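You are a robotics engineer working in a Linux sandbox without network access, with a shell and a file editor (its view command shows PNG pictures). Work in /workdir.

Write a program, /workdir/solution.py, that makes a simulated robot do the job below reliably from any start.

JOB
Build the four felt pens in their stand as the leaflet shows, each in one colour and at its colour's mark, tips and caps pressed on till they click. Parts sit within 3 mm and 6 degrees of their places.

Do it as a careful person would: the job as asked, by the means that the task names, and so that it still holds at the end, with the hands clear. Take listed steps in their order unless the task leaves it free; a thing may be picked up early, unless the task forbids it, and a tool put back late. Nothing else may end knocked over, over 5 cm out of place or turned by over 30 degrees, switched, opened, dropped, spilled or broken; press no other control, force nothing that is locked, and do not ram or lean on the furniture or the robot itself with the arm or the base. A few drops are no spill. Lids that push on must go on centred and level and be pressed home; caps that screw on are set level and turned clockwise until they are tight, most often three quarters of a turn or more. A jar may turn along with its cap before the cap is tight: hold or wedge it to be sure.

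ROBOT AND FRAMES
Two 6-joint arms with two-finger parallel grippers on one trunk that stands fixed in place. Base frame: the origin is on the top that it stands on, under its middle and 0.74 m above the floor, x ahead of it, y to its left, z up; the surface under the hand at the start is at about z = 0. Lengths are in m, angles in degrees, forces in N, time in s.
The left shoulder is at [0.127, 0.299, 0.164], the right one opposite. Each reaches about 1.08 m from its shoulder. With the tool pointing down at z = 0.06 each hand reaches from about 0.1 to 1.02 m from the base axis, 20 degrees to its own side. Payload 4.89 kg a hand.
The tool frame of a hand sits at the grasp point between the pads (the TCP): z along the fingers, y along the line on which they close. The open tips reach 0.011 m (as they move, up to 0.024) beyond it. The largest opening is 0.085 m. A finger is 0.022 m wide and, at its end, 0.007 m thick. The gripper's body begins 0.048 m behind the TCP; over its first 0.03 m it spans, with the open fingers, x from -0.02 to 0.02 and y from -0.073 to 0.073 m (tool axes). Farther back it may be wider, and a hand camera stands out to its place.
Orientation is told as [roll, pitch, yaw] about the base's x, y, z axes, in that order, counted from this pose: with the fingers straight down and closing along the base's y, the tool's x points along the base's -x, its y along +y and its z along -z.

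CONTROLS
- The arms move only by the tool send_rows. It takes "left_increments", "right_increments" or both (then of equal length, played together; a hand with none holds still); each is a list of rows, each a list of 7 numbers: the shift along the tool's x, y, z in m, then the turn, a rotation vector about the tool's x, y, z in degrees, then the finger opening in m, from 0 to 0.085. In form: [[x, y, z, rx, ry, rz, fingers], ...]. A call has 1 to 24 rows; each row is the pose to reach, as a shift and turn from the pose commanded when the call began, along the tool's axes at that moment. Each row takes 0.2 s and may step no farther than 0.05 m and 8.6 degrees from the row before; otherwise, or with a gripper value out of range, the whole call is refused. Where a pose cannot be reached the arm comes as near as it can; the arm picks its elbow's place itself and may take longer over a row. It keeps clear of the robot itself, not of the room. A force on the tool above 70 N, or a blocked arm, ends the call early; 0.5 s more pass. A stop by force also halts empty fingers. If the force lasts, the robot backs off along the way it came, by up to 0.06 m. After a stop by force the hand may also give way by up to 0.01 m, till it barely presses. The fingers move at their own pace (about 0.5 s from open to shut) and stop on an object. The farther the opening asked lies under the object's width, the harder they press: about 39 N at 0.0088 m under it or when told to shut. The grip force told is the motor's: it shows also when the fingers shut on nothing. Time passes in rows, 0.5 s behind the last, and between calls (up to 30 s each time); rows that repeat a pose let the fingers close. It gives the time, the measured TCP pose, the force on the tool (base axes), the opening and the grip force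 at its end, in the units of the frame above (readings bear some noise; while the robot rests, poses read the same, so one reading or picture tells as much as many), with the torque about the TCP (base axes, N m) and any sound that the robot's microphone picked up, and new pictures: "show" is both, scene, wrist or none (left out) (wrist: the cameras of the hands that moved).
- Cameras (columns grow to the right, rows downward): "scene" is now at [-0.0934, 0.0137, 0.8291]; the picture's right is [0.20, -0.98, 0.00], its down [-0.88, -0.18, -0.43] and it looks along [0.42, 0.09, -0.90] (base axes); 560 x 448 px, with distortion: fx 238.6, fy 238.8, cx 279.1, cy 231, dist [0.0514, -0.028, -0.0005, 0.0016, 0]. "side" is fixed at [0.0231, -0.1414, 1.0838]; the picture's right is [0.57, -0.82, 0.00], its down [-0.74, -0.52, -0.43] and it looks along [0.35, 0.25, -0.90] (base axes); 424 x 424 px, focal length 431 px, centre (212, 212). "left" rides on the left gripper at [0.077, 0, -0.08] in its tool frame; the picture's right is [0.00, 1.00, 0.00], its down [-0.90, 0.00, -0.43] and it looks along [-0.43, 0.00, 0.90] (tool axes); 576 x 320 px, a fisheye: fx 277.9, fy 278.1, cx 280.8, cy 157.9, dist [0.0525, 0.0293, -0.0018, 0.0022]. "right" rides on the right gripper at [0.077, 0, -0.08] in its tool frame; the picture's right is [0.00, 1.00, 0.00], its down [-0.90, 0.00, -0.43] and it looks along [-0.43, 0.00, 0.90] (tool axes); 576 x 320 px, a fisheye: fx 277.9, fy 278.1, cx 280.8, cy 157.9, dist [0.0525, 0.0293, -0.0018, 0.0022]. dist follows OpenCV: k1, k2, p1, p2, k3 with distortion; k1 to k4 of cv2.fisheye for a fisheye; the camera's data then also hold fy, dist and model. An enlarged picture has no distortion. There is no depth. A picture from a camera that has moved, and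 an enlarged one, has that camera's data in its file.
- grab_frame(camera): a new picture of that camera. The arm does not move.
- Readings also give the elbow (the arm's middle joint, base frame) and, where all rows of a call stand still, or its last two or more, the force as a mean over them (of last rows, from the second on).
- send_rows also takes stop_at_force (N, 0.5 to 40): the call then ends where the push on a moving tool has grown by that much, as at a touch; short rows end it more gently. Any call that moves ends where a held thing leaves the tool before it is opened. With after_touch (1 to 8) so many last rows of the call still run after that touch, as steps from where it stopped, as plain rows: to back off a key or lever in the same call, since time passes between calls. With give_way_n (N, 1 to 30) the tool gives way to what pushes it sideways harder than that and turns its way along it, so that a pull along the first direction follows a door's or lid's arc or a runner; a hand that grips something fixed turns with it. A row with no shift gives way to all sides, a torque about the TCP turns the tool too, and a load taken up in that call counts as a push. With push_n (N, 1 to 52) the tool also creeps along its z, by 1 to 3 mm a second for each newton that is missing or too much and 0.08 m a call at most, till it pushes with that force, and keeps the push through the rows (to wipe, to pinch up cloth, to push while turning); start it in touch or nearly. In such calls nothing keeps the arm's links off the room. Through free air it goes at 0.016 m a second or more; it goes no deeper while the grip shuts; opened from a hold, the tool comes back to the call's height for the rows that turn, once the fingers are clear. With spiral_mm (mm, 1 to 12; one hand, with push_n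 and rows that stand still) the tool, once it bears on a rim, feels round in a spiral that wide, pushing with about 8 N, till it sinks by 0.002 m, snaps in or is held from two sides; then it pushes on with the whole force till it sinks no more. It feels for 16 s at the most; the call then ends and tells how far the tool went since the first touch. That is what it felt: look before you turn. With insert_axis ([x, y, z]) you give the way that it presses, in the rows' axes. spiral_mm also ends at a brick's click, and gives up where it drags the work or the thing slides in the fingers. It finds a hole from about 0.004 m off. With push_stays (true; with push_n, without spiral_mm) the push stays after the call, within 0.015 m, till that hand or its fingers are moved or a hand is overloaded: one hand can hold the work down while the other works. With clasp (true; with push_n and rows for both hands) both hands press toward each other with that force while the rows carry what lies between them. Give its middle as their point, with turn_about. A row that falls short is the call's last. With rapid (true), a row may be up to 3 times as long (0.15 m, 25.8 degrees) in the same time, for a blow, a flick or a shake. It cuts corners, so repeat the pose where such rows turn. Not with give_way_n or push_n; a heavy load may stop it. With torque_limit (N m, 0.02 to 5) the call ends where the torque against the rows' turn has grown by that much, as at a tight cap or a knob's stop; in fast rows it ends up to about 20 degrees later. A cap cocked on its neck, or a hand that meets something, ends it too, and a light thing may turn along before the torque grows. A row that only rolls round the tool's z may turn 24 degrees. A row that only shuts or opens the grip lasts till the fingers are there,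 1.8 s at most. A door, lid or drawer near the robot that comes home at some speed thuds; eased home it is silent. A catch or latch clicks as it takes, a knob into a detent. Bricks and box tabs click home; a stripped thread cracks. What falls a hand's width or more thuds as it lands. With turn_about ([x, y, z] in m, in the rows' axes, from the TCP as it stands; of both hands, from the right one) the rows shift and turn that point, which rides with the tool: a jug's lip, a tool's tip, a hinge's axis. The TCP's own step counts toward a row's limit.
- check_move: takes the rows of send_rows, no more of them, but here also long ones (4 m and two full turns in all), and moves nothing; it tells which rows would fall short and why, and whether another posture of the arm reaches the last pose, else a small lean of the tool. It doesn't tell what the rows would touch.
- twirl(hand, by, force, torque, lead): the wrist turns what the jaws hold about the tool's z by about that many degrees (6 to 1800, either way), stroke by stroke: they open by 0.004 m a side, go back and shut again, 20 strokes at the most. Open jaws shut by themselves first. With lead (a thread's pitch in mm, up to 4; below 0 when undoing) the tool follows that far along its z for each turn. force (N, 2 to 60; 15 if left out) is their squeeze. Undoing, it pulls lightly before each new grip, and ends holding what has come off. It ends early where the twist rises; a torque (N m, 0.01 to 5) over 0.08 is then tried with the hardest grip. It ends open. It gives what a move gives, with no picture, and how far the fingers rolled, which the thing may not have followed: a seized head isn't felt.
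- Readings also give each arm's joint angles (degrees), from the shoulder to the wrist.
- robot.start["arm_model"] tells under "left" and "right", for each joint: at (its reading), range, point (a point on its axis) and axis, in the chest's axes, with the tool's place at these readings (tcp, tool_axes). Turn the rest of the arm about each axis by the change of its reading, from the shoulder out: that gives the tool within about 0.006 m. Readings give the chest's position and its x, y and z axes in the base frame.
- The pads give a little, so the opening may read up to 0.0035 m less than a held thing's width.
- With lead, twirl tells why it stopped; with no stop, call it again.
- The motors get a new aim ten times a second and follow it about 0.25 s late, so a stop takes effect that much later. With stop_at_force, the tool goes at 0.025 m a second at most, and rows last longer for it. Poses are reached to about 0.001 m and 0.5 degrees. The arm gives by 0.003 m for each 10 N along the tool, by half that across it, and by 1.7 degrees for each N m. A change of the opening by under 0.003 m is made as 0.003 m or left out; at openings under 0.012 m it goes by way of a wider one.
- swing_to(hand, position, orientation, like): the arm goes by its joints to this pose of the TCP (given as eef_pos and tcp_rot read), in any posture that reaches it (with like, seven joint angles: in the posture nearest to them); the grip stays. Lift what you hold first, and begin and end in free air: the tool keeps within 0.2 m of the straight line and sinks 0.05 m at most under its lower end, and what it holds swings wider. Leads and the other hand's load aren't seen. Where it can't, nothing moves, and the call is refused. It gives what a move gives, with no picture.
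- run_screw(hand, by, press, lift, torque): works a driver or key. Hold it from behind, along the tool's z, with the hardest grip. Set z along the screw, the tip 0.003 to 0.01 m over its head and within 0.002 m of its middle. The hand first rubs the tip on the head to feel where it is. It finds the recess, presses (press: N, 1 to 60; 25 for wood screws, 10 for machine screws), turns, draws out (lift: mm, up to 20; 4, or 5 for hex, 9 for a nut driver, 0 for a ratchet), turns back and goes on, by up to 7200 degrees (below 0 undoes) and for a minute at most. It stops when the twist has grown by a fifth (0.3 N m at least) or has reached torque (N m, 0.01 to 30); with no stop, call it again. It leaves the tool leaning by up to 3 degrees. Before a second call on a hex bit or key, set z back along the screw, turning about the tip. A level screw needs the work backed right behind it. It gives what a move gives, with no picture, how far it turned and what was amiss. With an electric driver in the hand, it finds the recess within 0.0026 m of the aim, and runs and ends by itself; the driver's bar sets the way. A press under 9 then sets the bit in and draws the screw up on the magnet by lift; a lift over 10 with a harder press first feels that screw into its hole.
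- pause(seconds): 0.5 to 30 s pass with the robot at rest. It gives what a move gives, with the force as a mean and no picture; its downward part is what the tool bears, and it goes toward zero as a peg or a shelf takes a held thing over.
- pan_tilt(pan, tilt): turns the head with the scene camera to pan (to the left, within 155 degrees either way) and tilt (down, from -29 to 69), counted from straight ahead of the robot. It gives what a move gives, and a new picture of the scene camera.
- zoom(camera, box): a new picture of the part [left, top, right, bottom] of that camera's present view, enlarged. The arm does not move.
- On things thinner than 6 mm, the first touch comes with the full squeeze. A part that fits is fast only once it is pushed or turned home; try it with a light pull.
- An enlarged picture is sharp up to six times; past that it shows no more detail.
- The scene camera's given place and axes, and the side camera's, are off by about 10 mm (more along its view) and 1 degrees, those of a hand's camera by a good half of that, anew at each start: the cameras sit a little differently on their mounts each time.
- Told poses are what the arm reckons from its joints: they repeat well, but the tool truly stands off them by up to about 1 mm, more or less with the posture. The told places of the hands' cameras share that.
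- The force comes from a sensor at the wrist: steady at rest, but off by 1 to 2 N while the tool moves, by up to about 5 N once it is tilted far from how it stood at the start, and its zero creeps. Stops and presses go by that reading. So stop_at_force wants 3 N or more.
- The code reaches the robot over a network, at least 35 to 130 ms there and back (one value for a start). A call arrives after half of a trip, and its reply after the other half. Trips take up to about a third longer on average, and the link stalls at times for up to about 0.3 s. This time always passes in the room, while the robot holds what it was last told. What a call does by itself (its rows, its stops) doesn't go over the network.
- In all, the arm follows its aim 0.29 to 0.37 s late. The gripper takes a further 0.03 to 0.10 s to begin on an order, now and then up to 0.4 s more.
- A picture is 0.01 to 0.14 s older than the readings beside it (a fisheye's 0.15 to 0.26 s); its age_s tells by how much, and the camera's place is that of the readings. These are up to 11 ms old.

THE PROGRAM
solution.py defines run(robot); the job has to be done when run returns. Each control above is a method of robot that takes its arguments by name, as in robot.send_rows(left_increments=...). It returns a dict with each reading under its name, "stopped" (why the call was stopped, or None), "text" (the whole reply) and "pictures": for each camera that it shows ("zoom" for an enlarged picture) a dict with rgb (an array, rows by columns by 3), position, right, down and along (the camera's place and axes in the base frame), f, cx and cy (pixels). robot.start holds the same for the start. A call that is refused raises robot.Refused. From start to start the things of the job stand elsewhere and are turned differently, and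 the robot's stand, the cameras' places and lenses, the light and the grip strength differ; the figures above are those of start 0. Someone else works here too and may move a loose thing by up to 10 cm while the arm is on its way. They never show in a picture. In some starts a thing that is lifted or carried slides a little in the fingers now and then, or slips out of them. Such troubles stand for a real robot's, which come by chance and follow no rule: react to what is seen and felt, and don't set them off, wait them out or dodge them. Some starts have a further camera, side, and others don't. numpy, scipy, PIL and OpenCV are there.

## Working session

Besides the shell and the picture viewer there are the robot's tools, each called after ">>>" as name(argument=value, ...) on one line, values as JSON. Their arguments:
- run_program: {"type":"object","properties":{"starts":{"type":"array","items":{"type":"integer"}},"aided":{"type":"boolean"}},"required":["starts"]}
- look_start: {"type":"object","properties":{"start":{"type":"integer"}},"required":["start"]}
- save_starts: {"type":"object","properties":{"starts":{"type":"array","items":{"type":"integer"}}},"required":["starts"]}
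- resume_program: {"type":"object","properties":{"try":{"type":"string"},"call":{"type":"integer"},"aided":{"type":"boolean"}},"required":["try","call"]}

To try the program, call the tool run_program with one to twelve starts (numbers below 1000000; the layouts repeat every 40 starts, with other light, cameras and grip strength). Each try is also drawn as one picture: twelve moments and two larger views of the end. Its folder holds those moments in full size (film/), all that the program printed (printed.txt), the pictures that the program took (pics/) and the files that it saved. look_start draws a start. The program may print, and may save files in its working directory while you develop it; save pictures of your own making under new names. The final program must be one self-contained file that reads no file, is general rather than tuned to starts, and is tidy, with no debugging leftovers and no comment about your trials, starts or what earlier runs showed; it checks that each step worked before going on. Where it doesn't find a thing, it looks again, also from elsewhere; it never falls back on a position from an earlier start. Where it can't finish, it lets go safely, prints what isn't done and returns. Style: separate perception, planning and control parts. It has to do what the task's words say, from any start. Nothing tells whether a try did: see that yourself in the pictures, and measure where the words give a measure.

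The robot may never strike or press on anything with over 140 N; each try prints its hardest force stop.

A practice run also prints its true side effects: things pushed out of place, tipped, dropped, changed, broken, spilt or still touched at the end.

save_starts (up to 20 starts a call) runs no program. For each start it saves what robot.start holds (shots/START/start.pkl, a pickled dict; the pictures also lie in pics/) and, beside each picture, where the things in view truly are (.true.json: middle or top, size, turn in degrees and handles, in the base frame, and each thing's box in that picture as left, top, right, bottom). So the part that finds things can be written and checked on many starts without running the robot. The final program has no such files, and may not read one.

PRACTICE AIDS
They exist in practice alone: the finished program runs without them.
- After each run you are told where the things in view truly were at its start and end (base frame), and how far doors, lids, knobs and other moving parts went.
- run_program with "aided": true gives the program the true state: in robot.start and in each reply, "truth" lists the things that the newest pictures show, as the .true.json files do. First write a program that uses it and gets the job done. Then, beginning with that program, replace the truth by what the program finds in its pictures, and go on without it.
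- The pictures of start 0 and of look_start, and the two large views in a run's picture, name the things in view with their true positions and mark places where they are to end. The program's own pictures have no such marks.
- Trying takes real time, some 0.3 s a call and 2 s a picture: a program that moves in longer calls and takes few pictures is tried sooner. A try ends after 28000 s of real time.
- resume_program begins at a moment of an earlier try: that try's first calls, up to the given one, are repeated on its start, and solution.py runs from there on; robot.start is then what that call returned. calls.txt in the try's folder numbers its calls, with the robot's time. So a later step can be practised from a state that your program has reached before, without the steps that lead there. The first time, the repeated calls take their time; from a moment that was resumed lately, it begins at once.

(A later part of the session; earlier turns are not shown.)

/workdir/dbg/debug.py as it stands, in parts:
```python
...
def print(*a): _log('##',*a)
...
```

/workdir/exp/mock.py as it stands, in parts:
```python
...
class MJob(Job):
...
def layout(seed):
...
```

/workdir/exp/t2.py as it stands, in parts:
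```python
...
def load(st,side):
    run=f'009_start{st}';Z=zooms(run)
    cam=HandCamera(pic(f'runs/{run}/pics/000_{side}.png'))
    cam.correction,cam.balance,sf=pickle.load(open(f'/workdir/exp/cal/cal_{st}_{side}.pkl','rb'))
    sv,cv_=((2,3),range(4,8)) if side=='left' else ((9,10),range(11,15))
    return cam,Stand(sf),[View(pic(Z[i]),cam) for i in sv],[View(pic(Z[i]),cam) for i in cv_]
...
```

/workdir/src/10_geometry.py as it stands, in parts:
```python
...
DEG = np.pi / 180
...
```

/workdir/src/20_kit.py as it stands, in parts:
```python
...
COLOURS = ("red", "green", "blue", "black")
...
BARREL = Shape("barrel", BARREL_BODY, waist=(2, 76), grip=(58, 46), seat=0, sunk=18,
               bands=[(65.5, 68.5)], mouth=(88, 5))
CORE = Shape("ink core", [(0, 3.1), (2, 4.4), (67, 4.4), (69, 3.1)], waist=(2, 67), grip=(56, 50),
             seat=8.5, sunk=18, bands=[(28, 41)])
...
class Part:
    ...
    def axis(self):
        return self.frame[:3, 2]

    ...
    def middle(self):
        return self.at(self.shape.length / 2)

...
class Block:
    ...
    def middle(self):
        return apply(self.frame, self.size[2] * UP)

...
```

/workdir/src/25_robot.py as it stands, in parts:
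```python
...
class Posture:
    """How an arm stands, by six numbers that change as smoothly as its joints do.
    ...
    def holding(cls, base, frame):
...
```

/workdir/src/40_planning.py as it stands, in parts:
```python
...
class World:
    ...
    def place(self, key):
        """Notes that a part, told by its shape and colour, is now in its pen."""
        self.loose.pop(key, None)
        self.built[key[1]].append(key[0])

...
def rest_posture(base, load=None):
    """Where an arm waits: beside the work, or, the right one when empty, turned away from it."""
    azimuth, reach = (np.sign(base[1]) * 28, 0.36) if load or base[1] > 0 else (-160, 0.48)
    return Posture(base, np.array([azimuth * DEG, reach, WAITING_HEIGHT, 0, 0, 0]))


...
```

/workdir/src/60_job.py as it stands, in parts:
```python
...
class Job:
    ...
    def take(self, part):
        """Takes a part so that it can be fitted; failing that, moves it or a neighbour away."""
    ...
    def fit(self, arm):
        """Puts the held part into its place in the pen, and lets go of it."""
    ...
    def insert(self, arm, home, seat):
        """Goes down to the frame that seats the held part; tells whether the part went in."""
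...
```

```bash
cd /workdir && head -420 src/60_job.py
```

```text
# ======================================================================================
# The job
# ======================================================================================

TRIES_PER_PART = 12
SHARED_STRIP = 0.07  # how far beyond the middle of the table an arm's survey is trusted
CONE_GAP, CONE_HEIGHT = 9 * MM, 27 * MM  # fingers this far apart bear on a tip at this height

# Sideways shifts with which a part that caught on a rim is offered again.
NUDGES = 1.3 * MM * np.array([[0, 0], [-1, 0], [1, 0], [0, 1], [0, -1], [-1, 1], [1, -1], [-1, -1],
                              [1, 1], [-2, 0], [2, 0]])


class Job:
    """Builds the pens step by step; one arm works while the other rests at its side."""

    def __init__(self, robot):
        self.arms = [Arm(robot, side) for side in ("left", "right")]
        self.arm = self.arms[0]  # the one that moved last
        self.world = World()
        self.done = set()  # (shape, colour) of the parts that were felt or heard to be home
        self.mistakes = []  # parts that a closer look did not find where they seemed to be
        self.lost = {}  # (shape, colour): where the part slipped out of the fingers
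        self.searches = 0  # how often the whole table was searched
        self.stale = False  # whether things may have moved since the last survey

    # ---------------------------------------------------------------- moving about

    def space(self, arm, but=None):
        other, = (each for each in self.arms if each is not arm)
        return Space(arm.base, self.world.solids(but) + rest_posture(other.base, other.load).solids)

    def rest(self, arm):
        """Takes an arm out to its own side, if need be with less than the usual room."""
        goal = rest_posture(arm.base, arm.load).frame
        if np.abs(arm.aim - goal).max() < 0.02:
            return
        for gap in np.array([6, 0, -15, -40]) * MM:
            routes = self.space(arm).routes(arm.aim, goal, [arm.width] * 2, arm.load, gap)
            rows = next(routes, None)
            if rows and arm.follow(rows + straight(rows[-1], goal)):
                return
        raise Setback(f"the {arm.side} arm cannot get out of the way")

    def travel(self, arm, goals, opening=None):
        for other in self.arms:
            if other is not arm:
                self.rest(other)
        self.arm = arm
        return arm.travel(self.space(arm), goals, opening)

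    def approach(self, frames_for, height=0.0, opening=None):
        """Takes either hand over one of the frames planned for it; returns that frame, or None."""
        for arm in self.ready_arms():
            frames = list(frames_for(arm))
            goals = [shifted(frame, height * UP) for frame in frames]
            number = self.travel(arm, goals, opening) if goals else None
            if number is not None:
                return frames[number]
        return None

    def ready_arms(self):
        return sorted(self.arms, key=lambda arm: arm is not self.arm)

    def nearest_arms(self, point):
        return sorted(self.arms, key=lambda arm: norm(arm.base - point))

    # ---------------------------------------------------------------- finding things

    def scan(self, arm, repeat):
        """Pictures from high above of an arm's half of the table."""
        views = []
        for spot, goal in survey_poses(arm.base, repeat):
            if self.travel(arm, [goal], None if arm.load else WIDE_OPEN) is not None:
                views.append(arm.look(spot + 0.21 * heading(YAWS[::6])))
                views[-1].fingers += moved(arm.load, arm.aim).solids if arm.load else []
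        return views

    def prepare(self):
        """Looks the table over and calibrates each hand's camera on the stand."""
        for arm in sorted(self.arms, key=lambda each: -abs(each.aim[1, 3])):
            if not self.stale:
                arm.follow(straight(arm.aim, drawn_back(arm.aim)))
            self.rest(arm)
        left = self.arms[0]
        left.set_fingers(WIDE_OPEN)
        self.world.walls = find_walls(left.look([*NEAREST_WALLS, 0] + 0.28 * heading(YAWS)))
        self.searches += self.stale
        scans = {arm: self.scan(arm, self.searches) for arm in self.arms}
        for arm, views in scans.items():
            arm.camera.set_balance(views)
        self.find_furniture(renewed(scans))
        for arm in reversed(self.arms):
            self.calibrate(arm)
        self.take_stock(renewed(scans))

    def calibrate(self, arm):
        stand = self.world.stand
        views = (arm.look(stand.middle + 0.125 * heading(YAWS))
                 for goal in calibration_poses(stand) if self.travel(arm, [goal]) is not None)
        if not calibrate(arm.camera, list(itertools.islice(views, 7))):
            raise Setback(f"the {arm.side} hand's camera could not be calibrated")

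    def find_furniture(self, scans):
        world, views = self.world, sum(scans.values(), [])
        world.leaflet = find_leaflet(views) or world.leaflet
        stand = next(filter(None, map(find_stand, filter(None, [views, *scans.values()]))), None)
        if not stand:
            raise Setback("the stand is nowhere to be seen")
        rack, board = find_holders(views, stand)
        world.stand, world.rack, world.board = stand, rack or world.rack, board or world.board

    def take_stock(self, scans):
        """Notes, from each arm's views, where the blocks and the parts still needed are."""
        world, all_views = self.world, sum(scans.values(), [])
        self.find_furniture(scans)
        world.holes = world.holes or read_marks(world.stand, all_views)
        world.loose = {}
        self.note_parts([(part, trust) for arm, views in scans.items() if views
                         for part, trust in self.search(views)
                         if part.middle[1] * np.sign(arm.base[1]) > -SHARED_STRIP])
        if world.board:
            world.board = face_board(world.board, all_views, world.loose.values())
        self.stale = False

    def survey(self, repeat=0):
        self.take_stock({arm: self.scan(arm, repeat) for arm in self.ready_arms()})

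    def wanted(self):
        held = [arm.load.key for arm in self.arms if arm.load]
        return [(shape, colour) for shape in STEPS for colour in COLOURS
                if shape not in self.world.built[colour] and (shape, colour) not in held]

    def search(self, views):
        world = self.world
        known = world.pens() + world.stand.prints + (world.leaflet.solids if world.leaflet else [])
        shapes = [shape for shape in STEPS if any(shape is each for each, _ in self.wanted())]
        return find_parts(shapes, views, world.blocks, known)

    def doubts(self, part):
        """How often this part was already looked for in vain at this place."""
        return sum(each.key == part.key and norm(each.middle - part.middle) < 0.012
                   for each in self.mistakes)

    def note_parts(self, sightings):
        loose = self.world.loose
        sightings = [(part, trust * 0.75 ** self.doubts(part)) for part, trust in sightings]
        for part, _ in distinct(sightings, LEAST_TRUST):
            if part.key in self.wanted() and not any(map(part.overlaps, loose.values())):
                loose.setdefault(part.key, part)

    def missed(self, part):
        self.mistakes.append(part)
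        return Setback(f"the {part} is not where it was")

    def absent(self, shape, colour):
        """Notes that a part is not in its pen, so that it is looked for everywhere again."""
        self.world.built[colour] = [each for each in self.world.built[colour] if each is not shape]
        self.mistakes = [each for each in self.mistakes if each.key != (shape, colour)]
        return Setback(f"the {colour} {shape.name} is missing")

    def close_views(self, part, radius):
        """Two pictures of a part from close by and well apart, by an arm that can take them."""
        for arm in self.nearest_arms(part.middle):
            views = []
            for offset in sight_lines(part, self.world.solids(part.key)):
                if views and angle_between(offset, views[0].eye - part.middle) < 28 * DEG:
                    continue
                goals = viewpoints(arm.base, arm.aim, part.middle, offset)
                if self.travel(arm, goals, WIDE_OPEN) is not None:
                    views.append(arm.look(around(part.middle, radius)))
                if len(views) == 2:
                    return views
        raise self.missed(part)

    def inspect(self, part):
        """Finds a lying part and its neighbours more exactly."""
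        if part.upright:
            return part
        world, radius = self.world, 0.04 + part.shape.length / 1.4
        views = self.close_views(part, radius)
        for name in ("stand", "rack", "board"):
            block = getattr(world, name)
            if block and sum(view.sees(block.rim).sum() for view in views) > 30:
                block, support = fit_outline(block, views, (1, 1, 0.5, 0.05, 0.05, 0.5), 3 * MM)
                if support < 0.3:
                    raise Setback(f"the {name} has moved")
                setattr(world, name, block)
        sightings = [(each, trust) for each, trust in self.search(views)
                     if norm(each.middle - part.middle) < radius]
        near = [world.loose.pop(key) for key, each in list(world.loose.items())
                if norm(each.middle - part.middle) < radius + 0.02]
        self.note_parts(sightings)
        self.note_parts([(each, FULL_TRUST) for each in near if each.key != part.key])
        if part.key not in world.loose:
            raise self.missed(part)
        return world.loose[part.key]

    def confirm(self, arm, part):
        """Looks past the fingers at a part; returns how far it is from where it was thought."""
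        view = arm.look(around(part.middle, 0.6 * part.shape.length + 0.01))
        seen, trust = refine_part(part, [view], self.world.blocks)
        height = part.shape.grip[0]
        shift = (seen.at(height) - part.at(height)) * [1, 1, part.upright]
        if trust < LEAST_TRUST or seen.colour != part.colour or norm(shift) > 3.5 * MM:
            raise self.missed(part)
        return shift

    def follow_stand(self, view, screens=()):
        """Notes the stand's exact place from a close view; tells whether it is still there."""
        stand, support = fit_outline(self.world.stand, [view], (2, 2, 1, 0.1, 0.1, 1), 3 * MM,
                                     [*screens, *self.world.pens()])
        if support > 0.45:
            self.world.stand = stand
        return support > 0.45

    def find_seat(self, view, shape, colour, screens):
        """Where exactly a part has to go, from a close view of its place."""
        world = self.world
        found = self.follow_stand(view, screens)
        seat = world.seated(shape, colour)
        if shape is not BARREL:
            pen, support = fit_outline(world.seated(TIPPED if shape is CAP else BARREL, colour),
                                       [view], (0.6, 0.6, 0.3, 0.5, 0.5, 1), 2 * MM,
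                                       [*screens, *world.pens(colour), *world.stand.solids])
            rim, found = pen.at(shape.seat + entry_depth(shape)), support > 0.4
            seat = replace(seat, frame=pose(np.eye(3), rim - entry_depth(shape) * UP))
        if not found:
            raise Setback("the stand has moved")
        return seat

    # ---------------------------------------------------------------- taking parts

    def fetch(self, shape, colour):
        """Finds a part and takes it. One that seems to have fallen into its place is left there."""
        world, key = self.world, (shape, colour)
        if key not in world.loose or self.doubts(world.loose[key]):
            self.searches += 1
            self.survey(self.searches)
        part, seat = world.loose.get(key), world.seated(*key)
        if part and not (part.upright and part.overlaps(seat)):
            self.take(self.inspect(part))
        elif shape is not CORE or (key in self.lost and seat.is_under(self.lost[key])):
            world.place(key)
        else:
            raise self.absent(shape, colour)

    def take(self, part):
        """Takes a part so that it can be fitted; failing that, moves it or a neighbour away."""
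        seat = self.world.seated(*part.key)
        for arm in self.nearest_arms(part.middle):
            if self.pick(arm, part, direct_grasps(part, seat, self.space(arm, part.key),
                                                  self.space(arm, part.colour))):
                return
        neighbours = (self.inspect(each) for each in self.world.neighbours(part))
        if not any(map(self.clear_away, itertools.chain([part], neighbours))):
            raise Setback(f"there is no room to take the {part}")

    def clear_away(self, part):
        """Carries or rolls a part into the open; tells whether there is room for either."""
        arms = self.nearest_arms(part.middle)
        for arm in arms:
            if self.pick(arm, part, free_grasps(self.space(arm, part.key), laying_grasps(part))):
                self.lay_down(arm)
                return True
        return not part.upright and any(self.roll(arm, part) for arm in arms)

    def pick(self, arm, part, grasps):
        """Takes a part with the first grasp that the arm can get to; tells whether there is one."""
        for grasp in itertools.islice(grasps, 8):
            if self.travel(arm, [shifted(grasp.frame, grasp.lift * UP)], grasp.opening) is not None:
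                break
        else:
            return False
        goal = shifted(grasp.frame, self.confirm(arm, part))
        arrived = (arm.feel(shifted(goal, (grasp.lift - 0.6 * HOVER) * UP), pace=6 * MM)
                   and arm.feel(goal, pace=4 * MM))
        if not arrived:
            if arm.frame[2, 3] - goal[2, 3] > 2 * MM:
                raise Setback(f"the fingers met something on their way to the {part}")
            arm.follow([shifted(arm.aim, MM * UP)])
        arm.grip(grasp.width)
        del self.world.loose[part.key]
        if abs(arm.width - grasp.width) > 3.5 * MM:
            arm.set_fingers(grasp.opening)
            raise Setback(f"the fingers did not close on the {part}")
        arm.load = moved(grasp.held, inverse(arm.frame) @ goal)
        arm.rise(max(grasp.lift, part.shape.sunk + 0.025))
        return True

    def lay_down(self, arm):
        """Lays the held part on a free spot of the table."""
        for frame in itertools.islice(layings(self.space(arm), arm.load, arm.aim), 12):
            if self.travel(arm, [shifted(frame, 0.012 * UP)]) is not None:
                break
        else:
            raise Setback(f"there is no room to lay down the {arm.load}")
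        arm.feel(frame, pace=2 * MM)
        self.world.loose[arm.load.key] = moved(arm.load, frame)
        self.let_go(arm, laying_opening(arm.load))

    def let_go(self, arm, opening, height=0.05):
        arm.set_fingers(opening)
        arm.load = None
        arm.rise(height)

    def roll(self, arm, part):
        """Rolls a part away from what it lies against; tells whether there is room for that."""
        strokes = rolls(self.space(arm, part.key), part)
        goals = [shifted(frame, HOVER * UP) for frame, _ in strokes]
        number = self.travel(arm, goals, 0.03) if goals else None
        if number is None:
            return False
        frame, stroke = strokes[number]
        frame = shifted(frame, self.confirm(arm, part))
        arm.set_fingers(0)
        if abs(arm.sound_out(frame, 3)) > 2.5 * MM:
            raise Setback(f"the fingertips did not land on the {part}")
        arm.follow([shifted(arm.aim, -1.5 * MM * UP)])
        arm.feel(shifted(arm.aim, stroke), BUMP_FORCE)
        arm.rise(0.04)
        self.world.loose[part.key] = moved(part, pose(np.eye(3), stroke / 2))
        return True

    def has_lost_load(self, arm):
        """Tells whether the fingers have shut on nothing, and notes where that was."""
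        if not arm.load or arm.width > 1.3 * arm.load.shape.radius:
            return False
        self.lost[arm.load.key], arm.load = apply(arm.frame, arm.load.at(0)), None
        return True

    def check_grip(self, arm):
        part = arm.load
        if self.has_lost_load(arm):
            raise Setback(f"the {part} slipped out of the fingers")

    # ---------------------------------------------------------------- fitting parts

    def line_up(self, arm):
        """Looks at the held part over its place; returns the tool frame that seats it, and it."""
        shape, colour = arm.load.key
        rim = self.world.seated(shape, colour).at(entry_depth(shape))
        top = apply(arm.aim, arm.load.top)
        view = arm.look(np.vstack([around(rim, 0.05), around(top, 0.012)]))
        self.check_grip(arm)
        part, trust = fit_held(moved(arm.load, arm.aim), view, arm.aim)
        if trust < 0.35:
            raise Setback(f"the {part} has shifted in the fingers")
        arm.load = moved(part, inverse(arm.aim))
        seat = self.find_seat(view, shape, colour, part.solids)
        upright = turned(arm.aim, swing(part.axis, UP), part.at(0))
        return shifted(upright, seat.at(0) - part.at(0)), seat

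    def fit(self, arm):
        """Puts the held part into its place in the pen, and lets go of it."""
        shape, colour = arm.load.key
        depth = entry_depth(shape)
        frames = fittings(self.space(arm, colour), arm.load, self.world.seated(shape, colour))
        if self.travel(arm, [shifted(frame, (depth + HOVER) * UP) for frame in frames]) is not None:
            for nudge in NUDGES:
                home, seat = self.line_up(arm)
                home = shifted(home, np.c_[np.cross(home[:3, 1], UP), home[:3, 1]] @ nudge)
                arm.clicks = 0
                if self.insert(arm, home, seat):
                    self.world.place(seat.key)
                    self.let_go(arm, release_opening(shape), 0.055)
                    return
                arm.rise(home[2, 3] + depth + HOVER - arm.aim[2, 3])
        self.lay_down(arm)

    def insert(self, arm, home, seat):
        """Goes down to the frame that seats the held part; tells whether the part went in."""
        shape, unloaded = seat.shape, arm.force[2]
        depth = entry_depth(shape)
        if arm.feel(shifted(home, (depth + 3 * MM) * UP), pace=6 * MM):
            if shape is TIP:
                arm.press(home[2, 3] - MM, unloaded)
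                return True
            if arm.feel(shifted(home, (depth - 5 * MM) * UP), pace=1.6 * MM):
                arm.feel(shifted(home, (finger_stop(home, shape, seat) + 0.5 * MM) * UP), 5, 5 * MM)
        self.check_grip(arm)
        entered = depth - (arm.frame[2, 3] - home[2, 3])
        return entered > (depth - 9 * MM if shape is CAP else 6 * MM)

    def poise(self, part, height, opening):
        """Goes over a part in a pen; returns the tool frame with the fingertips at its height."""
        frame = self.approach(lambda arm: upright_grips(
            self.space(arm, part.colour), part.at(height), YAWS, opening), 0.04, opening)
        if frame is None:
            raise Setback(f"neither hand can get over the {part}")
        if not self.follow_stand(self.arm.look(around(part.top - 0.03 * UP, 0.07))):
            raise Setback("the stand has moved")
        return shifted(frame, self.world.seated(*part.key).top - part.top)

    def drive_home(self, shape, colour):
        """Feels with the fingertips that a part is in its place, and presses it till it clicks.

        A barrel or core only has to be all the way down. A tip is pressed on its cone.
        """
        part = self.world.seated(BARREL if shape is CORE else shape, colour)
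        contact = (CONE_HEIGHT, CONE_GAP) if shape is TIP else (part.shape.length, 0)
        frame = self.poise(part, *contact)
        arm, unloaded = self.arm, self.arm.force[2]
        arm.follow([shifted(frame, 0.038 * UP)])
        gap = arm.sound_out(frame, TOUCH_FORCE)
        if shape in (TIP, CAP) and gap > -3 * MM and not arm.clicks:
            arm.press(frame[2, 3] - 4 * MM, unloaded)
            gap = 0 if arm.clicks else arm.frame[2, 3] - frame[2, 3]
        if shape is TIP:
            arm.set_fingers(release_opening(TIP))
        arm.rise(0.04)
        if gap <= -3 * MM:
            raise self.absent(shape, colour)
        if gap > 3.5 * MM:
            raise Setback(f"the {colour} {shape.name} did not go home")

    def view_clip(self, colour):
        """Looks down on a pen; returns its cap and the direction of the clip."""
        top = self.world.seated(CAP, colour).top
        if self.approach(lambda arm: viewpoints(arm.base, arm.aim, top, 0.16 * UP)) is None:
```

```bash
cd /workdir && tail -n +421 src/60_job.py
```

```text
            raise Setback(f"neither hand can get over the {colour} pen")
        view = self.arm.look(around(top, 0.045))
        self.follow_stand(view)
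        cap, trust = refine_part(self.world.seated(CAP, colour), [view], [])
        clip = find_clip(cap, view)
        if trust < LEAST_TRUST or clip is None:
            raise self.absent(CAP, colour)
        return cap, clip

    def twist(self, cap, clip, angle):
        """Takes a cap beside its clip and turns it; tells whether a hand has room for that."""
        frame = self.approach(lambda arm: twisting_grips(
            self.space(arm, cap.colour), cap, clip, angle), 0.032, TWISTING_OPENING)
        if frame is None:
            return False
        arm = self.arm
        if arm.feel(frame, pace=6 * MM):
            arm.set_fingers(2 * CAP.radius - 3.3 * MM)
            arm.follow(straight(arm.aim, turned(arm.aim, turn(angle * UP), arm.aim[:3, 3])))
        self.let_go(arm, TWISTING_OPENING, 0.04)
        return True

    def turn_clip(self, colour):
        """Turns a cap till its clip points along the stand, as on the leaflet."""
        for _ in range(7):
            cap, clip = self.view_clip(colour)
            error = wrap(bearing(self.world.stand.frame[:3, 0]) - clip)
            if abs(error) < 3 * DEG:
                return
            angles = dict.fromkeys(np.clip(error, -limit, limit) for limit in TWIST_LIMITS)
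            if not any(self.twist(cap, clip, angle) for angle in angles):
                break
        raise Setback(f"the {colour} cap's clip does not point the right way")

    def secure(self, shape, colour):
        """Makes sure that a part which was put in its place is home and the right way round."""
        if shape is CAP:
            self.turn_clip(colour)
        if not any(arm.clicks for arm in self.arms):
            self.drive_home(shape, colour)
        if shape is CAP:
            self.turn_clip(colour)
        self.done.add((shape, colour))

    # ---------------------------------------------------------------- the whole job

    def recover(self):
        """After a setback: lifts the hands clear and marks what is known as doubtful."""
        self.stale = True
        for arm in self.arms:
            arm.settle()
            if arm.aim[2, 3] < 0.22:
                arm.follow(straight(arm.aim, shifted(arm.aim, 0.07 * UP), 0.012))
            self.has_lost_load(arm)

    def attempt(self, step, *arguments):
        """Does a step and tells whether it worked; after a setback it gets the hands clear."""
        try:
            step(*arguments)
        except Setback as setback:
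            print(f"Looking again, since {setback}.")
            self.recover()
            return False
        return True

    def advance(self, shape, colour):
        """Does the next things that bring a part nearer to its place."""
        for arm in self.arms:
            arm.clicks = 0
        if self.stale:
            self.survey()
        if shape not in self.world.built[colour] and not any(arm.load for arm in self.arms):
            self.fetch(shape, colour)
        for arm in self.arms:
            if arm.load:
                self.fit(arm)
        if shape in self.world.built[colour]:
            self.secure(shape, colour)

    def build(self):
        """Takes the leaflet's steps in order; a part that gives trouble waits for the others."""
        colours = COLOURS
        for shape in STEPS:
            tries = dict.fromkeys(colours, 0)
            while tries:
                held = [arm.load.colour for arm in self.arms if arm.load]
                colour = held[0] if held else min(tries, key=lambda each: tries[each] // 2)
                self.attempt(self.advance, shape, colour)
                tries[colour] += 1
                if (shape, colour) in self.done or tries[colour] == TRIES_PER_PART:
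                    self.empty_hands()
                    del tries[colour]
            colours = [colour for colour in colours if (shape, colour) in self.done]

    def empty_hands(self):
        for arm in self.arms:
            for _ in range(3):
                if arm.load:
                    self.attempt(self.lay_down, arm)
            if arm.load:
                arm.feel(shifted(arm.aim, -arm.aim[2, 3] * UP), pace=5 * MM)
                self.attempt(self.let_go, arm, laying_opening(arm.load))

    def finish(self):
        for arm in self.arms:
            self.attempt(self.rest, arm)
        missing = [f"{colour} {shape.name}" for shape in STEPS for colour in COLOURS
                   if (shape, colour) not in self.done]
        print("Not fitted: " + ", ".join(missing) + "." if missing else "All four pens are built.")


def run(robot):
    job = Job(robot)
    if any(job.attempt(job.prepare) for _ in range(4)):
        job.build()
    job.finish()
```

```bash
cd /workdir && cat src/25_robot.py && cat exp/mock.py && cat exp/w.py && cat build.sh py.sh ed.py
```

```text
# ======================================================================================
# Model of the robot
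# ======================================================================================

FINGERS_DOWN = np.diag([-1.0, 1.0, -1.0])
WIDE_OPEN = 85 * MM
PAD_HALF_WIDTH = 11 * MM
CAMERA_PLACE = np.array([77, 0, -80]) * MM
CAMERA_GAZE = 12 * DEG  # from the tool's z to the middle of what the fingers leave in view
NEAREST_WALLS = np.array([0.6, 0.64])  # the walls ahead and to the left are at least this far


def fixtures(walls):
    """The head's mast, the walls ahead and to the left, and the shelf on the wall ahead."""
    x, y = walls
    corners = [([-0.15, -0.06, 0], [-0.01, 0.06, 1]), ([x, -2, 0], [1, 2, 1]),
               ([-1, y, 0], [1, 2, 1]), ([x - 0.42, -2, 0.645], [1, 2, 1])]
    return [Box(np.eye(4), *pair) for pair in corners]


def fingertip(opening):
    """How far the fingers reach beyond the TCP."""
    return (24.2 - 13 * ramp(opening, 12 * MM, WIDE_OPEN) ** 2.2) * MM


def finger_boxes(frame, opening):
    """The pads and their backs, then the links behind them."""
    inner, tip = opening / 2 / MM, fingertip(opening) / MM
    sections = [(11, inner, inner + 7, tip, -14), (11, inner + 7, inner + 13.5, tip - 6.5, -14),
                (14, inner + 2, inner + 22, -4, -14), (18, inner, inner + 32, -14, -32),
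                (20, 0, min(inner + 45, 75), -32, -48)]
    return [Box(frame, np.array([-x, sign * near, front]) * MM, np.array([x, sign * far, back]) * MM)
            for x, near, far, front, back in sections for sign in (-1, 1)]


@lru_cache(maxsize=None)
def hand_skin(opening):
    """Points on the hand in the tool's frame, each with the room it needs around it."""
    fingers = finger_boxes(np.eye(4), opening)
    body = [Box(np.eye(4), np.array(low) * MM, np.array(high) * MM) for low, high in (
        ([-20, -73, -100], [20, 73, -48]), ([-56, -25, -120], [-30, 25, -82]),
        ([65, -22, -117], [100, 22, -82]), ([30, -22, -120], [65, 22, -100]))]
    groups = [(box.skin(spacing * MM), room * MM)
              for boxes, spacing, room in ((fingers[:4], 3.7, 0), (fingers[4:], 9, 3), (body, 13, 6))
              for box in boxes]
    groups.append((Rod(-0.1 * UP, -0.2 * UP, 0.038).spine(0.02), 0.045))
    return (np.vstack([points for points, _ in groups]),
            np.concatenate([np.full(len(points), room) for points, room in groups]))


class Posture:
    """How an arm stands, by six numbers that change as smoothly as its joints do.

    They are: the azimuth of the arm's plane, the wrist's reach in it, the TCP's height, the
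    tool's pitch in that plane, its splay out of it and its roll.
    """

    UPPER_ARM, FOREARM, WRIST_LINK, HAND, OFFSET = 0.425, 0.392, 0.1, 0.242, 0.134

    def __init__(self, base, values):
        self.base, self.values = base, values
        azimuth, self.reach, height, self.pitch, self.splay, self.roll = values
        self.out, across = heading(azimuth), heading(azimuth + np.pi / 2)
        self.inward = -np.sign(base[1]) * across
        self.link = np.cos(self.pitch) * self.out + np.sin(self.pitch) * UP
        z = np.cos(self.splay) * np.cross(across, self.link) + np.sin(self.splay) * across
        x = -turn(self.roll * z) @ self.link
        self.wrist = base + self.reach * self.out + self.OFFSET * self.inward
        self.wrist[2] = height - self.HAND * z[2]
        self.frame = pose(np.c_[x, np.cross(z, x), z], self.wrist + self.HAND * z)
        self.cuff = self.wrist - self.WRIST_LINK * self.link - self.OFFSET * self.inward
        self.span = norm(self.cuff - base)

    @classmethod
    def holding(cls, base, frame):
        x, z = frame[:3, 0], frame[:3, 2]
        wrist = frame[:3, 3] - cls.HAND * z - base
        reach = np.sqrt(max(norm(wrist[:2]) ** 2 - cls.OFFSET ** 2, 0))
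        azimuth = bearing(wrist) + np.sign(base[1]) * np.arctan2(cls.OFFSET, reach)
        across = heading(azimuth + np.pi / 2)
        link = unit(np.cross(z, across))
        return cls(base, np.array([azimuth, reach, frame[2, 3],
                                   np.arctan2(z @ heading(azimuth), -z[2]), np.arcsin(z @ across),
                                   np.arctan2(np.cross(x, link) @ z, -x @ link)]))

    @cached_property
    def upper_rods(self):
        """The column, shoulder, upper arm and forearm."""
        line = unit(self.cuff - self.base)
        along = (self.UPPER_ARM ** 2 - self.FOREARM ** 2 + self.span ** 2) / (2 * self.span)
        above = np.cross(line, np.cross(UP, self.out))
        elbow = self.base + along * line + np.sqrt(max(self.UPPER_ARM ** 2 - along ** 2, 0)) * above
        beside = self.OFFSET * self.inward
        return [Rod(self.base * [1, 1, 0], self.base + 0.06 * UP, 0.075),
                Rod(self.base, self.base + 0.2 * self.inward, 0.06),
                Rod(self.base + beside, elbow + beside, 0.05), Rod(elbow, self.cuff, 0.04)]

    @cached_property
    def wrist_rods(self):
        return [Rod(self.cuff - 0.055 * self.inward, self.cuff + self.OFFSET * self.inward, 0.04),
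                Rod(self.wrist - 0.155 * self.link, self.wrist, 0.04),
                Rod(*apply(self.frame, [-0.3 * UP, -0.1 * UP]), 0.04)]

    @cached_property
    def wrist_points(self):
        return np.vstack([rod.spine(0.025) for rod in self.wrist_rods])

    @cached_property
    def ease(self):
        """How far the arm is from its limits and from touching itself, roughly in m."""
        points, rooms = (values[::-5] for values in hand_skin(WIDE_OPEN))
        hand = apply(self.frame, points)
        return min(self.span - 0.155, 0.805 - self.span, self.reach - 0.118,
                   0.2 * (171 * DEG - abs(self.roll)), 0.2 * (65 * DEG - abs(self.splay)),
                   *((rod.distance(hand) - rooms).min() - gap
                     for rod, gap in zip(self.upper_rods, (0, 0, 0.047, 0.005))),
                   *(rod.distance(self.wrist_points).min() - 0.055 for rod in self.upper_rods[:3]))

    @property
    def solids(self):
        """The space that the other arm has to keep out of."""
        column, *links = self.upper_rods
        hand = Rod(*apply(self.frame, [-0.13 * UP, 0.03 * UP]), 0.1)
        return [column] + [Rod(rod.centre - (rod.half + 0.02) * rod.axis,
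                               rod.centre + (rod.half + 0.02) * rod.axis, rod.radius + 0.012)
                           for rod in (*links, *self.wrist_rods, hand)]


"planner test on random layouts with a purely kinematic arm: mock.py SEED0 SEED1"
import sys;sys.path.insert(0,'/workdir/exp')
from w import *
class MArm(Arm):
    def __init__(s,side): s.side=side;s.base=BASE[side];s.aim=rest_posture(s.base).frame;s.opening=.085;s.load=None;s.clicks=0;s.w=None
    frame=property(lambda s:s.aim);force=property(lambda s:np.zeros(3))
    width=property(lambda s:s.opening or s.w or 0)
    def can_follow(s,fr): return all(Posture.holding(s.base,f).ease>-.003 for f in fr)
    def follow(s,fr,**k):
        s.aim=fr[-1];return True
    def settle(s): pass
    def sound_out(s,f,F): s.aim=f;return 0
    def press(s,floor,u): s.aim=shifted(s.aim,(floor+MM-s.aim[2,3])*UP)
class MJob(Job):
    def __init__(s,w): s.arms=[MArm(k) for k in BASE];s.arm=s.arms[0];s.world=w;s.ev=[];s.lost={};s.mistakes=[]
    def inspect(s,p): return p
    def confirm(s,a,p): return np.zeros(3)
    def pick(s,a,p,gs):
        def tap():
            for g in gs: a.w=g.width;yield g
        r=Job.pick(s,a,p,tap())
        if r: s.ev.append(a.side[0].upper()+('e' if a.w>.04 else ''))
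        return r
    def lay_down(s,a): Job.lay_down(s,a);s.ev.append('lay')
    def roll(s,a,p):
        a.w=0;r=Job.roll(s,a,p)
        if r: s.ev.append('roll')
        return r
    def line_up(s,a): return shifted(a.aim,-(entry_depth(a.load.shape)+HOVER)*UP),s.world.seated(*a.load.key)
def layout(seed):
    g=np.random.default_rng(seed);bx=g.choice([315,315,315,265] if seed<1000 else [215,215,215,165]);by=g.choice([-155,-205,-255])
    while 1:
        w=world((bx-20+g.uniform(-40,40),by+285+g.uniform(-50,50),g.uniform(-180,180)),(bx-10,by+530,90),(bx,by,-90),(bx+200,by+260+g.uniform(-60,60),g.uniform(-6,6)))
        rim=apply(w.stand.frame,w.stand.outline(UP)[0])*[1,1,0]
        if min(b.solids[0].distance(rim).min() for b in (w.rack,w.board,w.leaflet))>.02: break
    w.holes=dict(zip(COLOURS,g.permutation(4)))
    for shape in (TIP,CAP):
        for k,c in enumerate(g.permutation(COLOURS)):
            c=str(c);home=(w.board.holes if shape is TIP else w.board.pegs)[k]
            while 1:
                if g.random()<.05: p=Part(shape,c,pose(np.eye(3),home-shape.sunk*UP));ok=all(s.distance(p.middle)>.012 for q in w.loose.values() for s in q.solids)
                else:
                    xy=home*1e3+([g.uniform(-100,-38),g.uniform(-30,30),0] if shape is TIP else [g.uniform(-40,85),g.uniform(-35,35),0])
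                    p=lying(shape,c,*xy[:2],g.uniform(-180,180),1e3*(shape.radius+ground_height(xy*MM,w.blocks)))
                    ok=Space(BASE['left'],w.solids()).part_room(moved(p,pose(np.eye(3),2*MM*UP)))>0 and norm((p.middle-BASE['right'])[:2])>.15
                if ok: break
            w.loose[p.key]=p
    if seed>=1000:
        for c in COLOURS: w.built[c]=[]
        for shape,y in((BARREL,-32),(CORE,32)):
            for c,spot in zip(g.permutation(COLOURS),apply(w.rack.frame,Rack.row(.056,y*MM))): w.loose[shape,str(c)]=Part(shape,str(c),pose(np.eye(3),spot-shape.sunk*UP))
    return w
if __name__=='__main__':
  for seed in range(int(sys.argv[1]),int(sys.argv[2])):
    w=layout(seed);j=MJob(w);t0=time.time();out=[]
    for shape in STEPS[2*(seed<1000):]:
        todo=list(COLOURS);again=True
        while todo:
            c=todo.pop(0);j.ev=[];p=w.loose[shape,c]
            try:
                for n in range(5):
                    j.take(w.loose[shape,c])
                    for a in j.arms:
                        if a.load: j.fit(a)
                    if shape in w.built[c]: break
                else: raise Setback('loop')
                q=w.seated(shape,c)
                if j.approach(lambda a:upright_grips(j.space(a,c),q.top+.012*UP*(shape is CORE),YAWS,.009),.04,.009) is None: raise Setback('poise')
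                if shape is CAP:
                    err=np.random.default_rng(seed+len(todo)).uniform(-3.1,3.1);goal=bearing(w.stand.frame[:3,0])
                    while abs(err)>.01:
                        if j.approach(lambda a:viewpoints(a.base,a.aim,q.top,.16*UP)) is None: raise Setback('view')
                        an=next((a for a in dict.fromkeys(np.clip(err,-l,l) for l in TWIST_LIMITS) if j.twist(q,np.float64(goal-err),a)),None)
                        if an is None: raise Setback('twist')
                        err-=an;j.ev.append('t')
                out.append(''.join(j.ev))
            except Setback as e:
                if again and todo and not any(a.load for a in j.arms): todo.append(c);again=False;out.append('later');continue
                out.append(f"FAIL({''.join(j.ev)} {e} {p.middle*1e3} {bearing(p.axis)/DEG:.0f} board {w.board.middle[:2]*1e3})");w.place(p.key)
                for a in j.arms: a.load=None
    print(seed,f'{time.time()-t0:.0f}s',*out,flush=True)
from dev import *
BASE={'left':np.array([.06,.42,.1639]),'right':np.array([.06,-.42,.1639])}
def lying(shape,col,x,y,yaw,z=None):
    ax=heading(yaw*DEG);m=np.array([x*MM,y*MM,shape.radius if z is None else z*MM])
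    return Part(shape,col,pose(swing(UP,ax),m-ax*shape.length/2))
def at(kind,x,y,yaw): return kind(pose(turn(yaw*DEG*UP),[x*MM,y*MM,0]))
def world(stand,rack,board,leaf,*parts):
    w=World();w.stand,w.rack,w.board,w.leaflet=at(Stand,*stand),at(Rack,*rack),at(Board,*board),at(Leaflet,*leaf)
    w.walls=np.array([board[0]+415,board[1]+985])*MM
    w.holes=dict(zip(COLOURS,range(4)));w.loose={p.key:p for p in parts}
    for c in COLOURS: w.built[c]=[BARREL,CORE]
    return w
def space(w,side,but=None): return Space(BASE[side],w.solids(but)+rest_posture(BASE['left' if side=='right' else 'right']).solids)
def why(sp,frame,opening):
    p=Posture.holding(sp.base,frame);pts,rooms=hand_skin(round(opening,3));pts=apply(frame,pts)
    if p.ease<0: return f'ease{p.ease*1e3:.0f}'
    arm=np.vstack([p.wrist_points,p.upper_rods[3].spine(.04)])
    o=[((s.distance(q)-r).min(),n,type(s).__name__,np.round(s.centre*1e3)) for s in sp.solids for n,q,r in(('hand',pts,rooms),('arm',arm,.055),('sh',p.upper_rods[1].spine(.03),.065))]
    d,*rest=min(o,key=lambda e:e[0]);return f'{d*1e3:.1f} {rest[0]} {rest[1]}{rest[2]}'
#!/bin/sh
# build.sh [final]: joins src/*.py (plus the debug hooks unless "final") into solution.py
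cd /workdir
if [ "$1" = final ]; then cat src/*.py > solution.py; else cat src/*.py dbg/debug.py $1 > solution.py; fi
python -c "import ast;ast.parse(open('solution.py').read())" && python solution.py && wc -l solution.py
#!/bin/sh
PYTHONPATH=/workdir:$PYTHONPATH exec python "$@"
def sub(f,a,b):
    import glob
    f=glob.glob(f'/workdir/src/{f}*.py')[0] if f[0].isdigit() else f
    s=open(f).read(); assert s.count(a)==1,(f,a,s.count(a)); open(f,'w').write(s.replace(a,b))
def block(f,start,end,new):
    "replaces from the text `start` up to (not including) the text `end`"
    import glob
    f=glob.glob(f'/workdir/src/{f}*.py')[0] if f[0].isdigit() else f
    s=open(f).read(); assert s.count(start)==1,(f,start,s.count(start)); i=s.index(start); j=s.index(end,i+1) if end else len(s)
    open(f,'w').write(s[:i]+new+s[j:])
```

```bash
cd /workdir && cat > exp/t40.py <<'EOF'
import sys;sys.path.insert(0,'/workdir/exp')
from mock import *
import dev
def cores(seed):
    w=layout(seed)
    if w.board.middle[0]<.2: return
    for c in COLOURS: w.place((BARREL,c))
    j=MJob(w);out=[]
    for c in COLOURS:
        p=w.loose[CORE,c];j.ev=[]
        try:
            j.take(p)
            a=[a for a in j.arms if a.load]
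            if a:
                a=a[0];P=Posture.holding(a.base,a.aim);info=f'{p.middle[:2]*1e3} slant{np.arcsin(-a.load.axis[0])/DEG:.0f} reach{P.reach*1e3:.0f} p{P.pitch/DEG:.0f} s{P.splay/DEG:.0f} r{P.roll/DEG:.0f} ease{P.ease*1e3:.0f}'
                out.append(info)
                j.fit(a)
            out.append(''.join(j.ev))
        except Setback as e:
            out.append(f'FAIL {e}');w.place(p.key)
            for a in j.arms: a.load=None;a.aim=rest_posture(a.base).frame
    print(seed,*out,sep='\n   ',flush=True)
for s in range(int(sys.argv[1]),int(sys.argv[2])): cores(s)
EOF
OMP_NUM_THREADS=1 ./py.sh exp/t40.py 1000 1008
```

```text
1000
   [173. 353.] slant45 reach287 p-42 s17 r-162 ease9
   L
   [173. 409.] slant45 reach260 p-39 s25 r-152 ease2
   FAIL there is no room to lay down the green ink core
   [173. 241.] slant20 reach230 p-5 s19 r-106 ease56
   L
   [173. 297.] slant45 reach278 p-31 s34 r-137 ease43
   L
1002
   [173. 297.] slant45 reach299 p-36 s30 r-145 ease46
   L
   [173. 409.] slant45 reach260 p-39 s25 r-152 ease2
   FAIL there is no room to lay down the green ink core
   [173. 353.] slant45 reach276 p-38 s26 r-151 ease15
   L
   [173. 241.] slant20 reach230 p-5 s19 r-106 ease56
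   L
1003
   [173. 291.] slant20 reach224 p-16 s12 r-143 ease27
   L
   [173. 403.] slant45 reach262 p-39 s24 r-153 ease1
   FAIL there is no room to lay down the green ink core
   [173. 459.] slant45 reach273 p-42 s19 r-160 ease1
   FAIL there is no room to lay down the blue ink core
   [173. 347.] slant45 reach288 p-41 s21 r-158 ease13
   L
1004
   [173. 347.] slant45 reach267 p-36 s30 r-145 ease22
   L
   [173. 403.] slant45 reach262 p-39 s24 r-153 ease1
   FAIL there is no room to lay down the green ink core
   [173. 291.] slant20 reach224 p-16 s12 r-143 ease27
   L
   [173. 459.] slant45 reach273 p-42 s19 r-160 ease1
   FAIL there is no room to lay down the black ink core
1005
   [173. 403.] slant45 reach262 p-39 s24 r-153 ease1
   FAIL there is no room to lay down the red ink core
   [173. 347.] slant45 reach267 p-36 s30 r-145 ease22
   L
   [173. 291.] slant20 reach224 p-16 s12 r-143 ease27
   L
   [173. 459.] slant45 reach273 p-42 s19 r-160 ease1
   FAIL there is no room to lay down the black ink core
1006
   [173. 409.] slant45 reach260 p-39 s25 r-152 ease2
   FAIL there is no room to lay down the red ink core
   [173. 353.] slant45 reach287 p-42 s17 r-162 ease9
   L
   [173. 297.] slant45 reach278 p-31 s34 r-137 ease43
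   L
   [173. 241.] slant20 reach230 p-5 s19 r-106 ease56
   L
1007
   [173. 459.] slant45 reach273 p-42 s19 r-160 ease1
   FAIL there is no room to lay down the red ink core
   [173. 347.] slant45 reach267 p-36 s30 r-145 ease22
   L
   [173. 403.] slant45 reach262 p-39 s24 r-153 ease1
   FAIL there is no room to lay down the blue ink core
   [173. 291.] slant20 reach224 p-16 s12 r-143 ease27
   L
```

```bash
cd /workdir && ls runs | tail -30; grep -n "core\|LEANT" runs/024_start29/log.txt | head -50; cat dbg/debug.py
```

```text
022_start17
022_start18
022_start6
022_start7
022_start8
022_start9
023_start19
023_start2
023_start20
023_start21
023_start22
023_start23
023_start24
023_start25
023_start26
023_start27
023_start28
023_start8
024_start19
024_start2
024_start20
024_start21
024_start22
024_start24
024_start25
024_start27
024_start29
024_start8
good_022.py
good_024.py
50:426s c239 z35 inspect red ink core [171.0 280.1 38.0] yaw 32 pitch 89.7 moved [0.0 0.0 0.0]
51:437s c245 z36   confirm left red ink core [-1.1 1.0 -0.6] 0.98 tilt 20 open [20.8]
52:449s c252 z36 pick True left red ink core w [8.4] [20.2 0.4 76.8][-0.35 -0.00 -0.94]
55:465s c260 z37 insert True red ink core off [0.1 0.1 29.8] F [-0.8 -0.4 0.1]
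58:482s c271 z38 DONE red ink core 0
59:482s c271 z38 inspect green ink core [185.4 391.0 37.8] yaw 39 pitch 89.7 moved [0.0 0.0 0.0]
60:494s c277 z39   confirm left green ink core [-0.8 0.1 0.5] 0.94 tilt 45 open [20.8]
61:505s c284 z39 pick True left green ink core w [8.4] [43.5 -0.2 63.5][-0.71 0.01 -0.71]
64:522s c292 z40 insert True green ink core off [0.2 -0.2 31.2] F [-1.7 -0.5 0.1]
67:540s c303 z41 DONE green ink core 0
68:540s c303 z41 inspect blue ink core [178.4 335.5 38.3] yaw 41 pitch 89.8 moved [0.0 0.0 0.0]
69:551s c309 z42   confirm left blue ink core [-1.0 0.0 0.2] 0.93 tilt 45 open [20.8]
70:563s c316 z42 pick True left blue ink core w [8.4] [44.1 -0.5 63.8][-0.71 0.00 -0.71]
71:573s c319 z42 ## LEANT ['the left upper arm leant on something, up to 9 N']
74:588s c326 z43 insert True blue ink core off [0.4 -0.3 31.3] F [2.5 0.4 1.5]
77:609s c338 z44 DONE blue ink core 0
78:609s c338 z44 inspect black ink core [192.6 446.6 37.6] yaw 27 pitch 89.8 moved [0.0 0.0 0.0]
79:623s c345 z45   confirm left black ink core [-1.0 -0.4 0.4] 0.87 tilt 45 open [20.8]
80:634s c352 z45 pick True left black ink core w [8.4] [43.6 0.7 63.8][-0.70 -0.00 -0.71]
83:650s c360 z46 insert True black ink core off [0.2 -0.3 31.3] F [0.0 -0.2 0.1]
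86:671s c372 z47 DONE black ink core 0


# ---- DEBUG (not part of the final program)
import pickle as _pk, traceback as _tb, time as _time, builtins as _bi
_LOG=[];_REC=[];_T=[0.0];_NZ=[0];_JOB=[None]
def _f(v,k=1e3,n=1): return '['+' '.join(f'{x*k:.{n}f}' for x in np.ravel(v))+']'
def _log(*a): _LOG.append(f'{_T[0]:.0f}s c{len(_REC)} z{_NZ[0]-1} '+' '.join(map(str,a)))
def print(*a): _log('##',*a)
def _p(p): return f'{p} {_f(p.middle)} yaw {bearing(p.axis)/DEG:.0f} pitch {np.arcsin(np.clip(p.axis[2],-1,1))/DEG:.1f}'
class _Robot:
    def __init__(s,r): s.r=r;s.start=r.start;s.Refused=r.Refused
    def __getattr__(s,name):
        def f(**kw):
            try: rep=getattr(s.r,name)(**kw)
            except s.Refused as e:
                _REC.append((name,kw,str(e)));_log('REFUSED',name,e);raise
            _REC.append((name,kw,{**rep,'pictures':{k:{a:b for a,b in v.items() if a!='rgb'} for k,v in rep['pictures'].items()}}))
            _T[0]=rep.get('t',_T[0]);_NZ[0]+=name=='zoom'
            if name=='check_move' and 'short' in rep['text']: _log('  check:',rep['text'][:150])
            if rep['stopped']: _log('  stop:',rep['stopped'][:110])
            if 'out of reach' in rep['text']: _log('  OUT OF REACH')
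            if 'leant' in rep['text'] or 'struck' in rep['text']: _log('## LEANT',[l for l in rep['text'].split('\n') if 'leant' in l or 'struck' in l])
            if 'heard' in rep: _log('  heard:',rep['heard'])
            return rep
        return f
def _wrap(owner,name,after=None,before=None):
    get=(lambda n:owner[n]) if isinstance(owner,dict) else (lambda n:getattr(owner,n))
    try: old=get(name)
    except (KeyError,AttributeError): return
    def new(*a,**k):
        if before: before(*a,**k)
        r=old(*a,**k)
        if after: after(r,*a,**k)
        return r
    owner.__setitem__(name,new) if isinstance(owner,dict) else setattr(owner,name,new)
_G=globals();_LAST={}
_wrap(_G,'fit_outline',lambda r,t,*a,**k:_LAST.__setitem__(type(t).__name__,(r[1],r[0].middle-t.middle,r[0])))
_wrap(_G,'refine_part',lambda r,t,v,*a,**k:_LAST.__setitem__('refine',r))
_wrap(_G,'calibrate',lambda r,c,v:_log('calib',len(v),r and _f(r.middle),_f(c.correction[:3,3]),_f(turn_vector(c.correction[:3,:3]),1/DEG,2)))
_wrap(_G,'find_parts',lambda r,*a,**k:_log('  seen',' '.join(f'{p.colour[:3]}-{p.shape.name[:3]}:{t:.2f}' for p,t in r)))
_wrap(_G,'fit_held',lambda r,p,v,t:_log('  held',f'{r[1]:.2f}','foot',_f((r[0].at(0)-p.at(0))@t[:3,:3]),'tilt',_f(np.cross(p.axis,r[0].axis)@t[:3,:3],1/DEG)))
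_wrap(_G,'find_clip',lambda r,c,v:_log('  clip',r and round(wrap(r-bearing(_JOB[0].world.stand.frame[:3,0]))/DEG,1),_p(c),f"{_LAST['refine'][1]:.2f}"))
def _stock(r,j,s):
    w=j.world;_log('stock',*[f'{type(b).__name__} {_f(b.frame[:3,3])} {bearing(b.frame[:3,0])/DEG:.1f}' for b in (*w.blocks,w.leaflet) if b],'missing',[f'{c} {s.name}' for s,c in j.wanted() if (s,c) not in w.loose])
_wrap(Job,'take_stock',_stock)
_wrap(Job,'inspect',lambda r,j,p:_log('inspect',_p(r),'moved',_f(r.middle-p.middle)))
_wrap(Job,'confirm',lambda r,j,a,p:_log('  confirm',a.side,p,_f(r),f"{_LAST['refine'][1]:.2f}",'tilt',round(np.arccos(min(1,-a.aim[2,2]))/DEG),'open',_f(a.opening)))
_wrap(Job,'pick',lambda r,j,a,p,g:_log('pick',r,a.side,p,'w',_f(a.width),a.load and _f(a.load.at(0))+_f(a.load.axis,1,2)))
_wrap(Job,'lay_down',lambda r,j,a:_log('laid',_f(a.aim[:3,3])))
_wrap(Job,'roll',lambda r,j,a,p:_log('roll',r,p))
_wrap(Job,'find_seat',lambda r,j,v,s,c,*a:_log('  seat',_f(r.at(0)),'stand',f"{_LAST['Stand'][0]:.2f}",_f(_LAST['Stand'][1]),*(() if s is BARREL else ('pen',f"{_LAST['Part'][0]:.2f}",_f(_LAST['Part'][1])))))
_wrap(Job,'insert',lambda r,j,a,h,s:_log('insert',r,s,'off',_f((a.frame-h)[:3,3]),'F',_f(a.force,1)))
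def _press(r,a,floor,un):
    R=[x[2] for x in _REC[_LAST['n']:] if x[0]=='send_rows']
    _log('  press',a.clicks,f'zero {un:.1f}',' '.join(f"{(x[a.side+'_eef_pos'][2]-floor)*1e3:.1f}/{x[a.side+'_force'][2]:.0f}" for x in R))
_wrap(Arm,'press',_press,lambda *a:_LAST.__setitem__('n',len(_REC)))
_wrap(Arm,'sound_out',lambda r,a,f,F:_log('  gap',_f(r),'F',_f(a.force,1),'stand',f"{_LAST['Stand'][0]:.2f}",_f(_LAST['Stand'][1])))
_wrap(Job,'secure',lambda r,j,s,c:_log('DONE',c,s.name,sum(a.clicks for a in j.arms)))
_wrap(_G,'find_walls',lambda r,v:_log('walls',_f(r)))
_wrap(Job,'twist',lambda r,j,c,k,a:_log('  twist',r,j.arm.side,round(a/DEG)))
_wrap(Job,'recover',None,lambda j,*a:_log('  last fits',{k:round(v[0],2) for k,v in _LAST.items() if k not in('n','refine')},'refine' in _LAST and _p(_LAST['refine'][0])+f" {_LAST['refine'][1]:.2f}"))
_wrap(Job,'__init__',lambda r,j,rb:_JOB.__setitem__(0,j))
_run=run
def run(robot):
    t0=_time.process_time()
    try: _run(_Robot(robot))
    except Exception: _log('## CRASH',_tb.format_exc()[-700:])
    if type(robot).__name__!='Replay':
        open('log.txt','w').write('\n'.join(_LOG)+'\n');_pk.dump((robot.start,_REC),open('rec.pkl','wb'))
        L=[l.replace('## ','').replace('Looking again, since ','') for l in _LOG if '##' in l]
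        _bi.print(' | '.join(L[:5]+L[5:][-1:]),f'({len(L)-1} setbacks, cpu {_time.process_time()-t0:.0f})')
```

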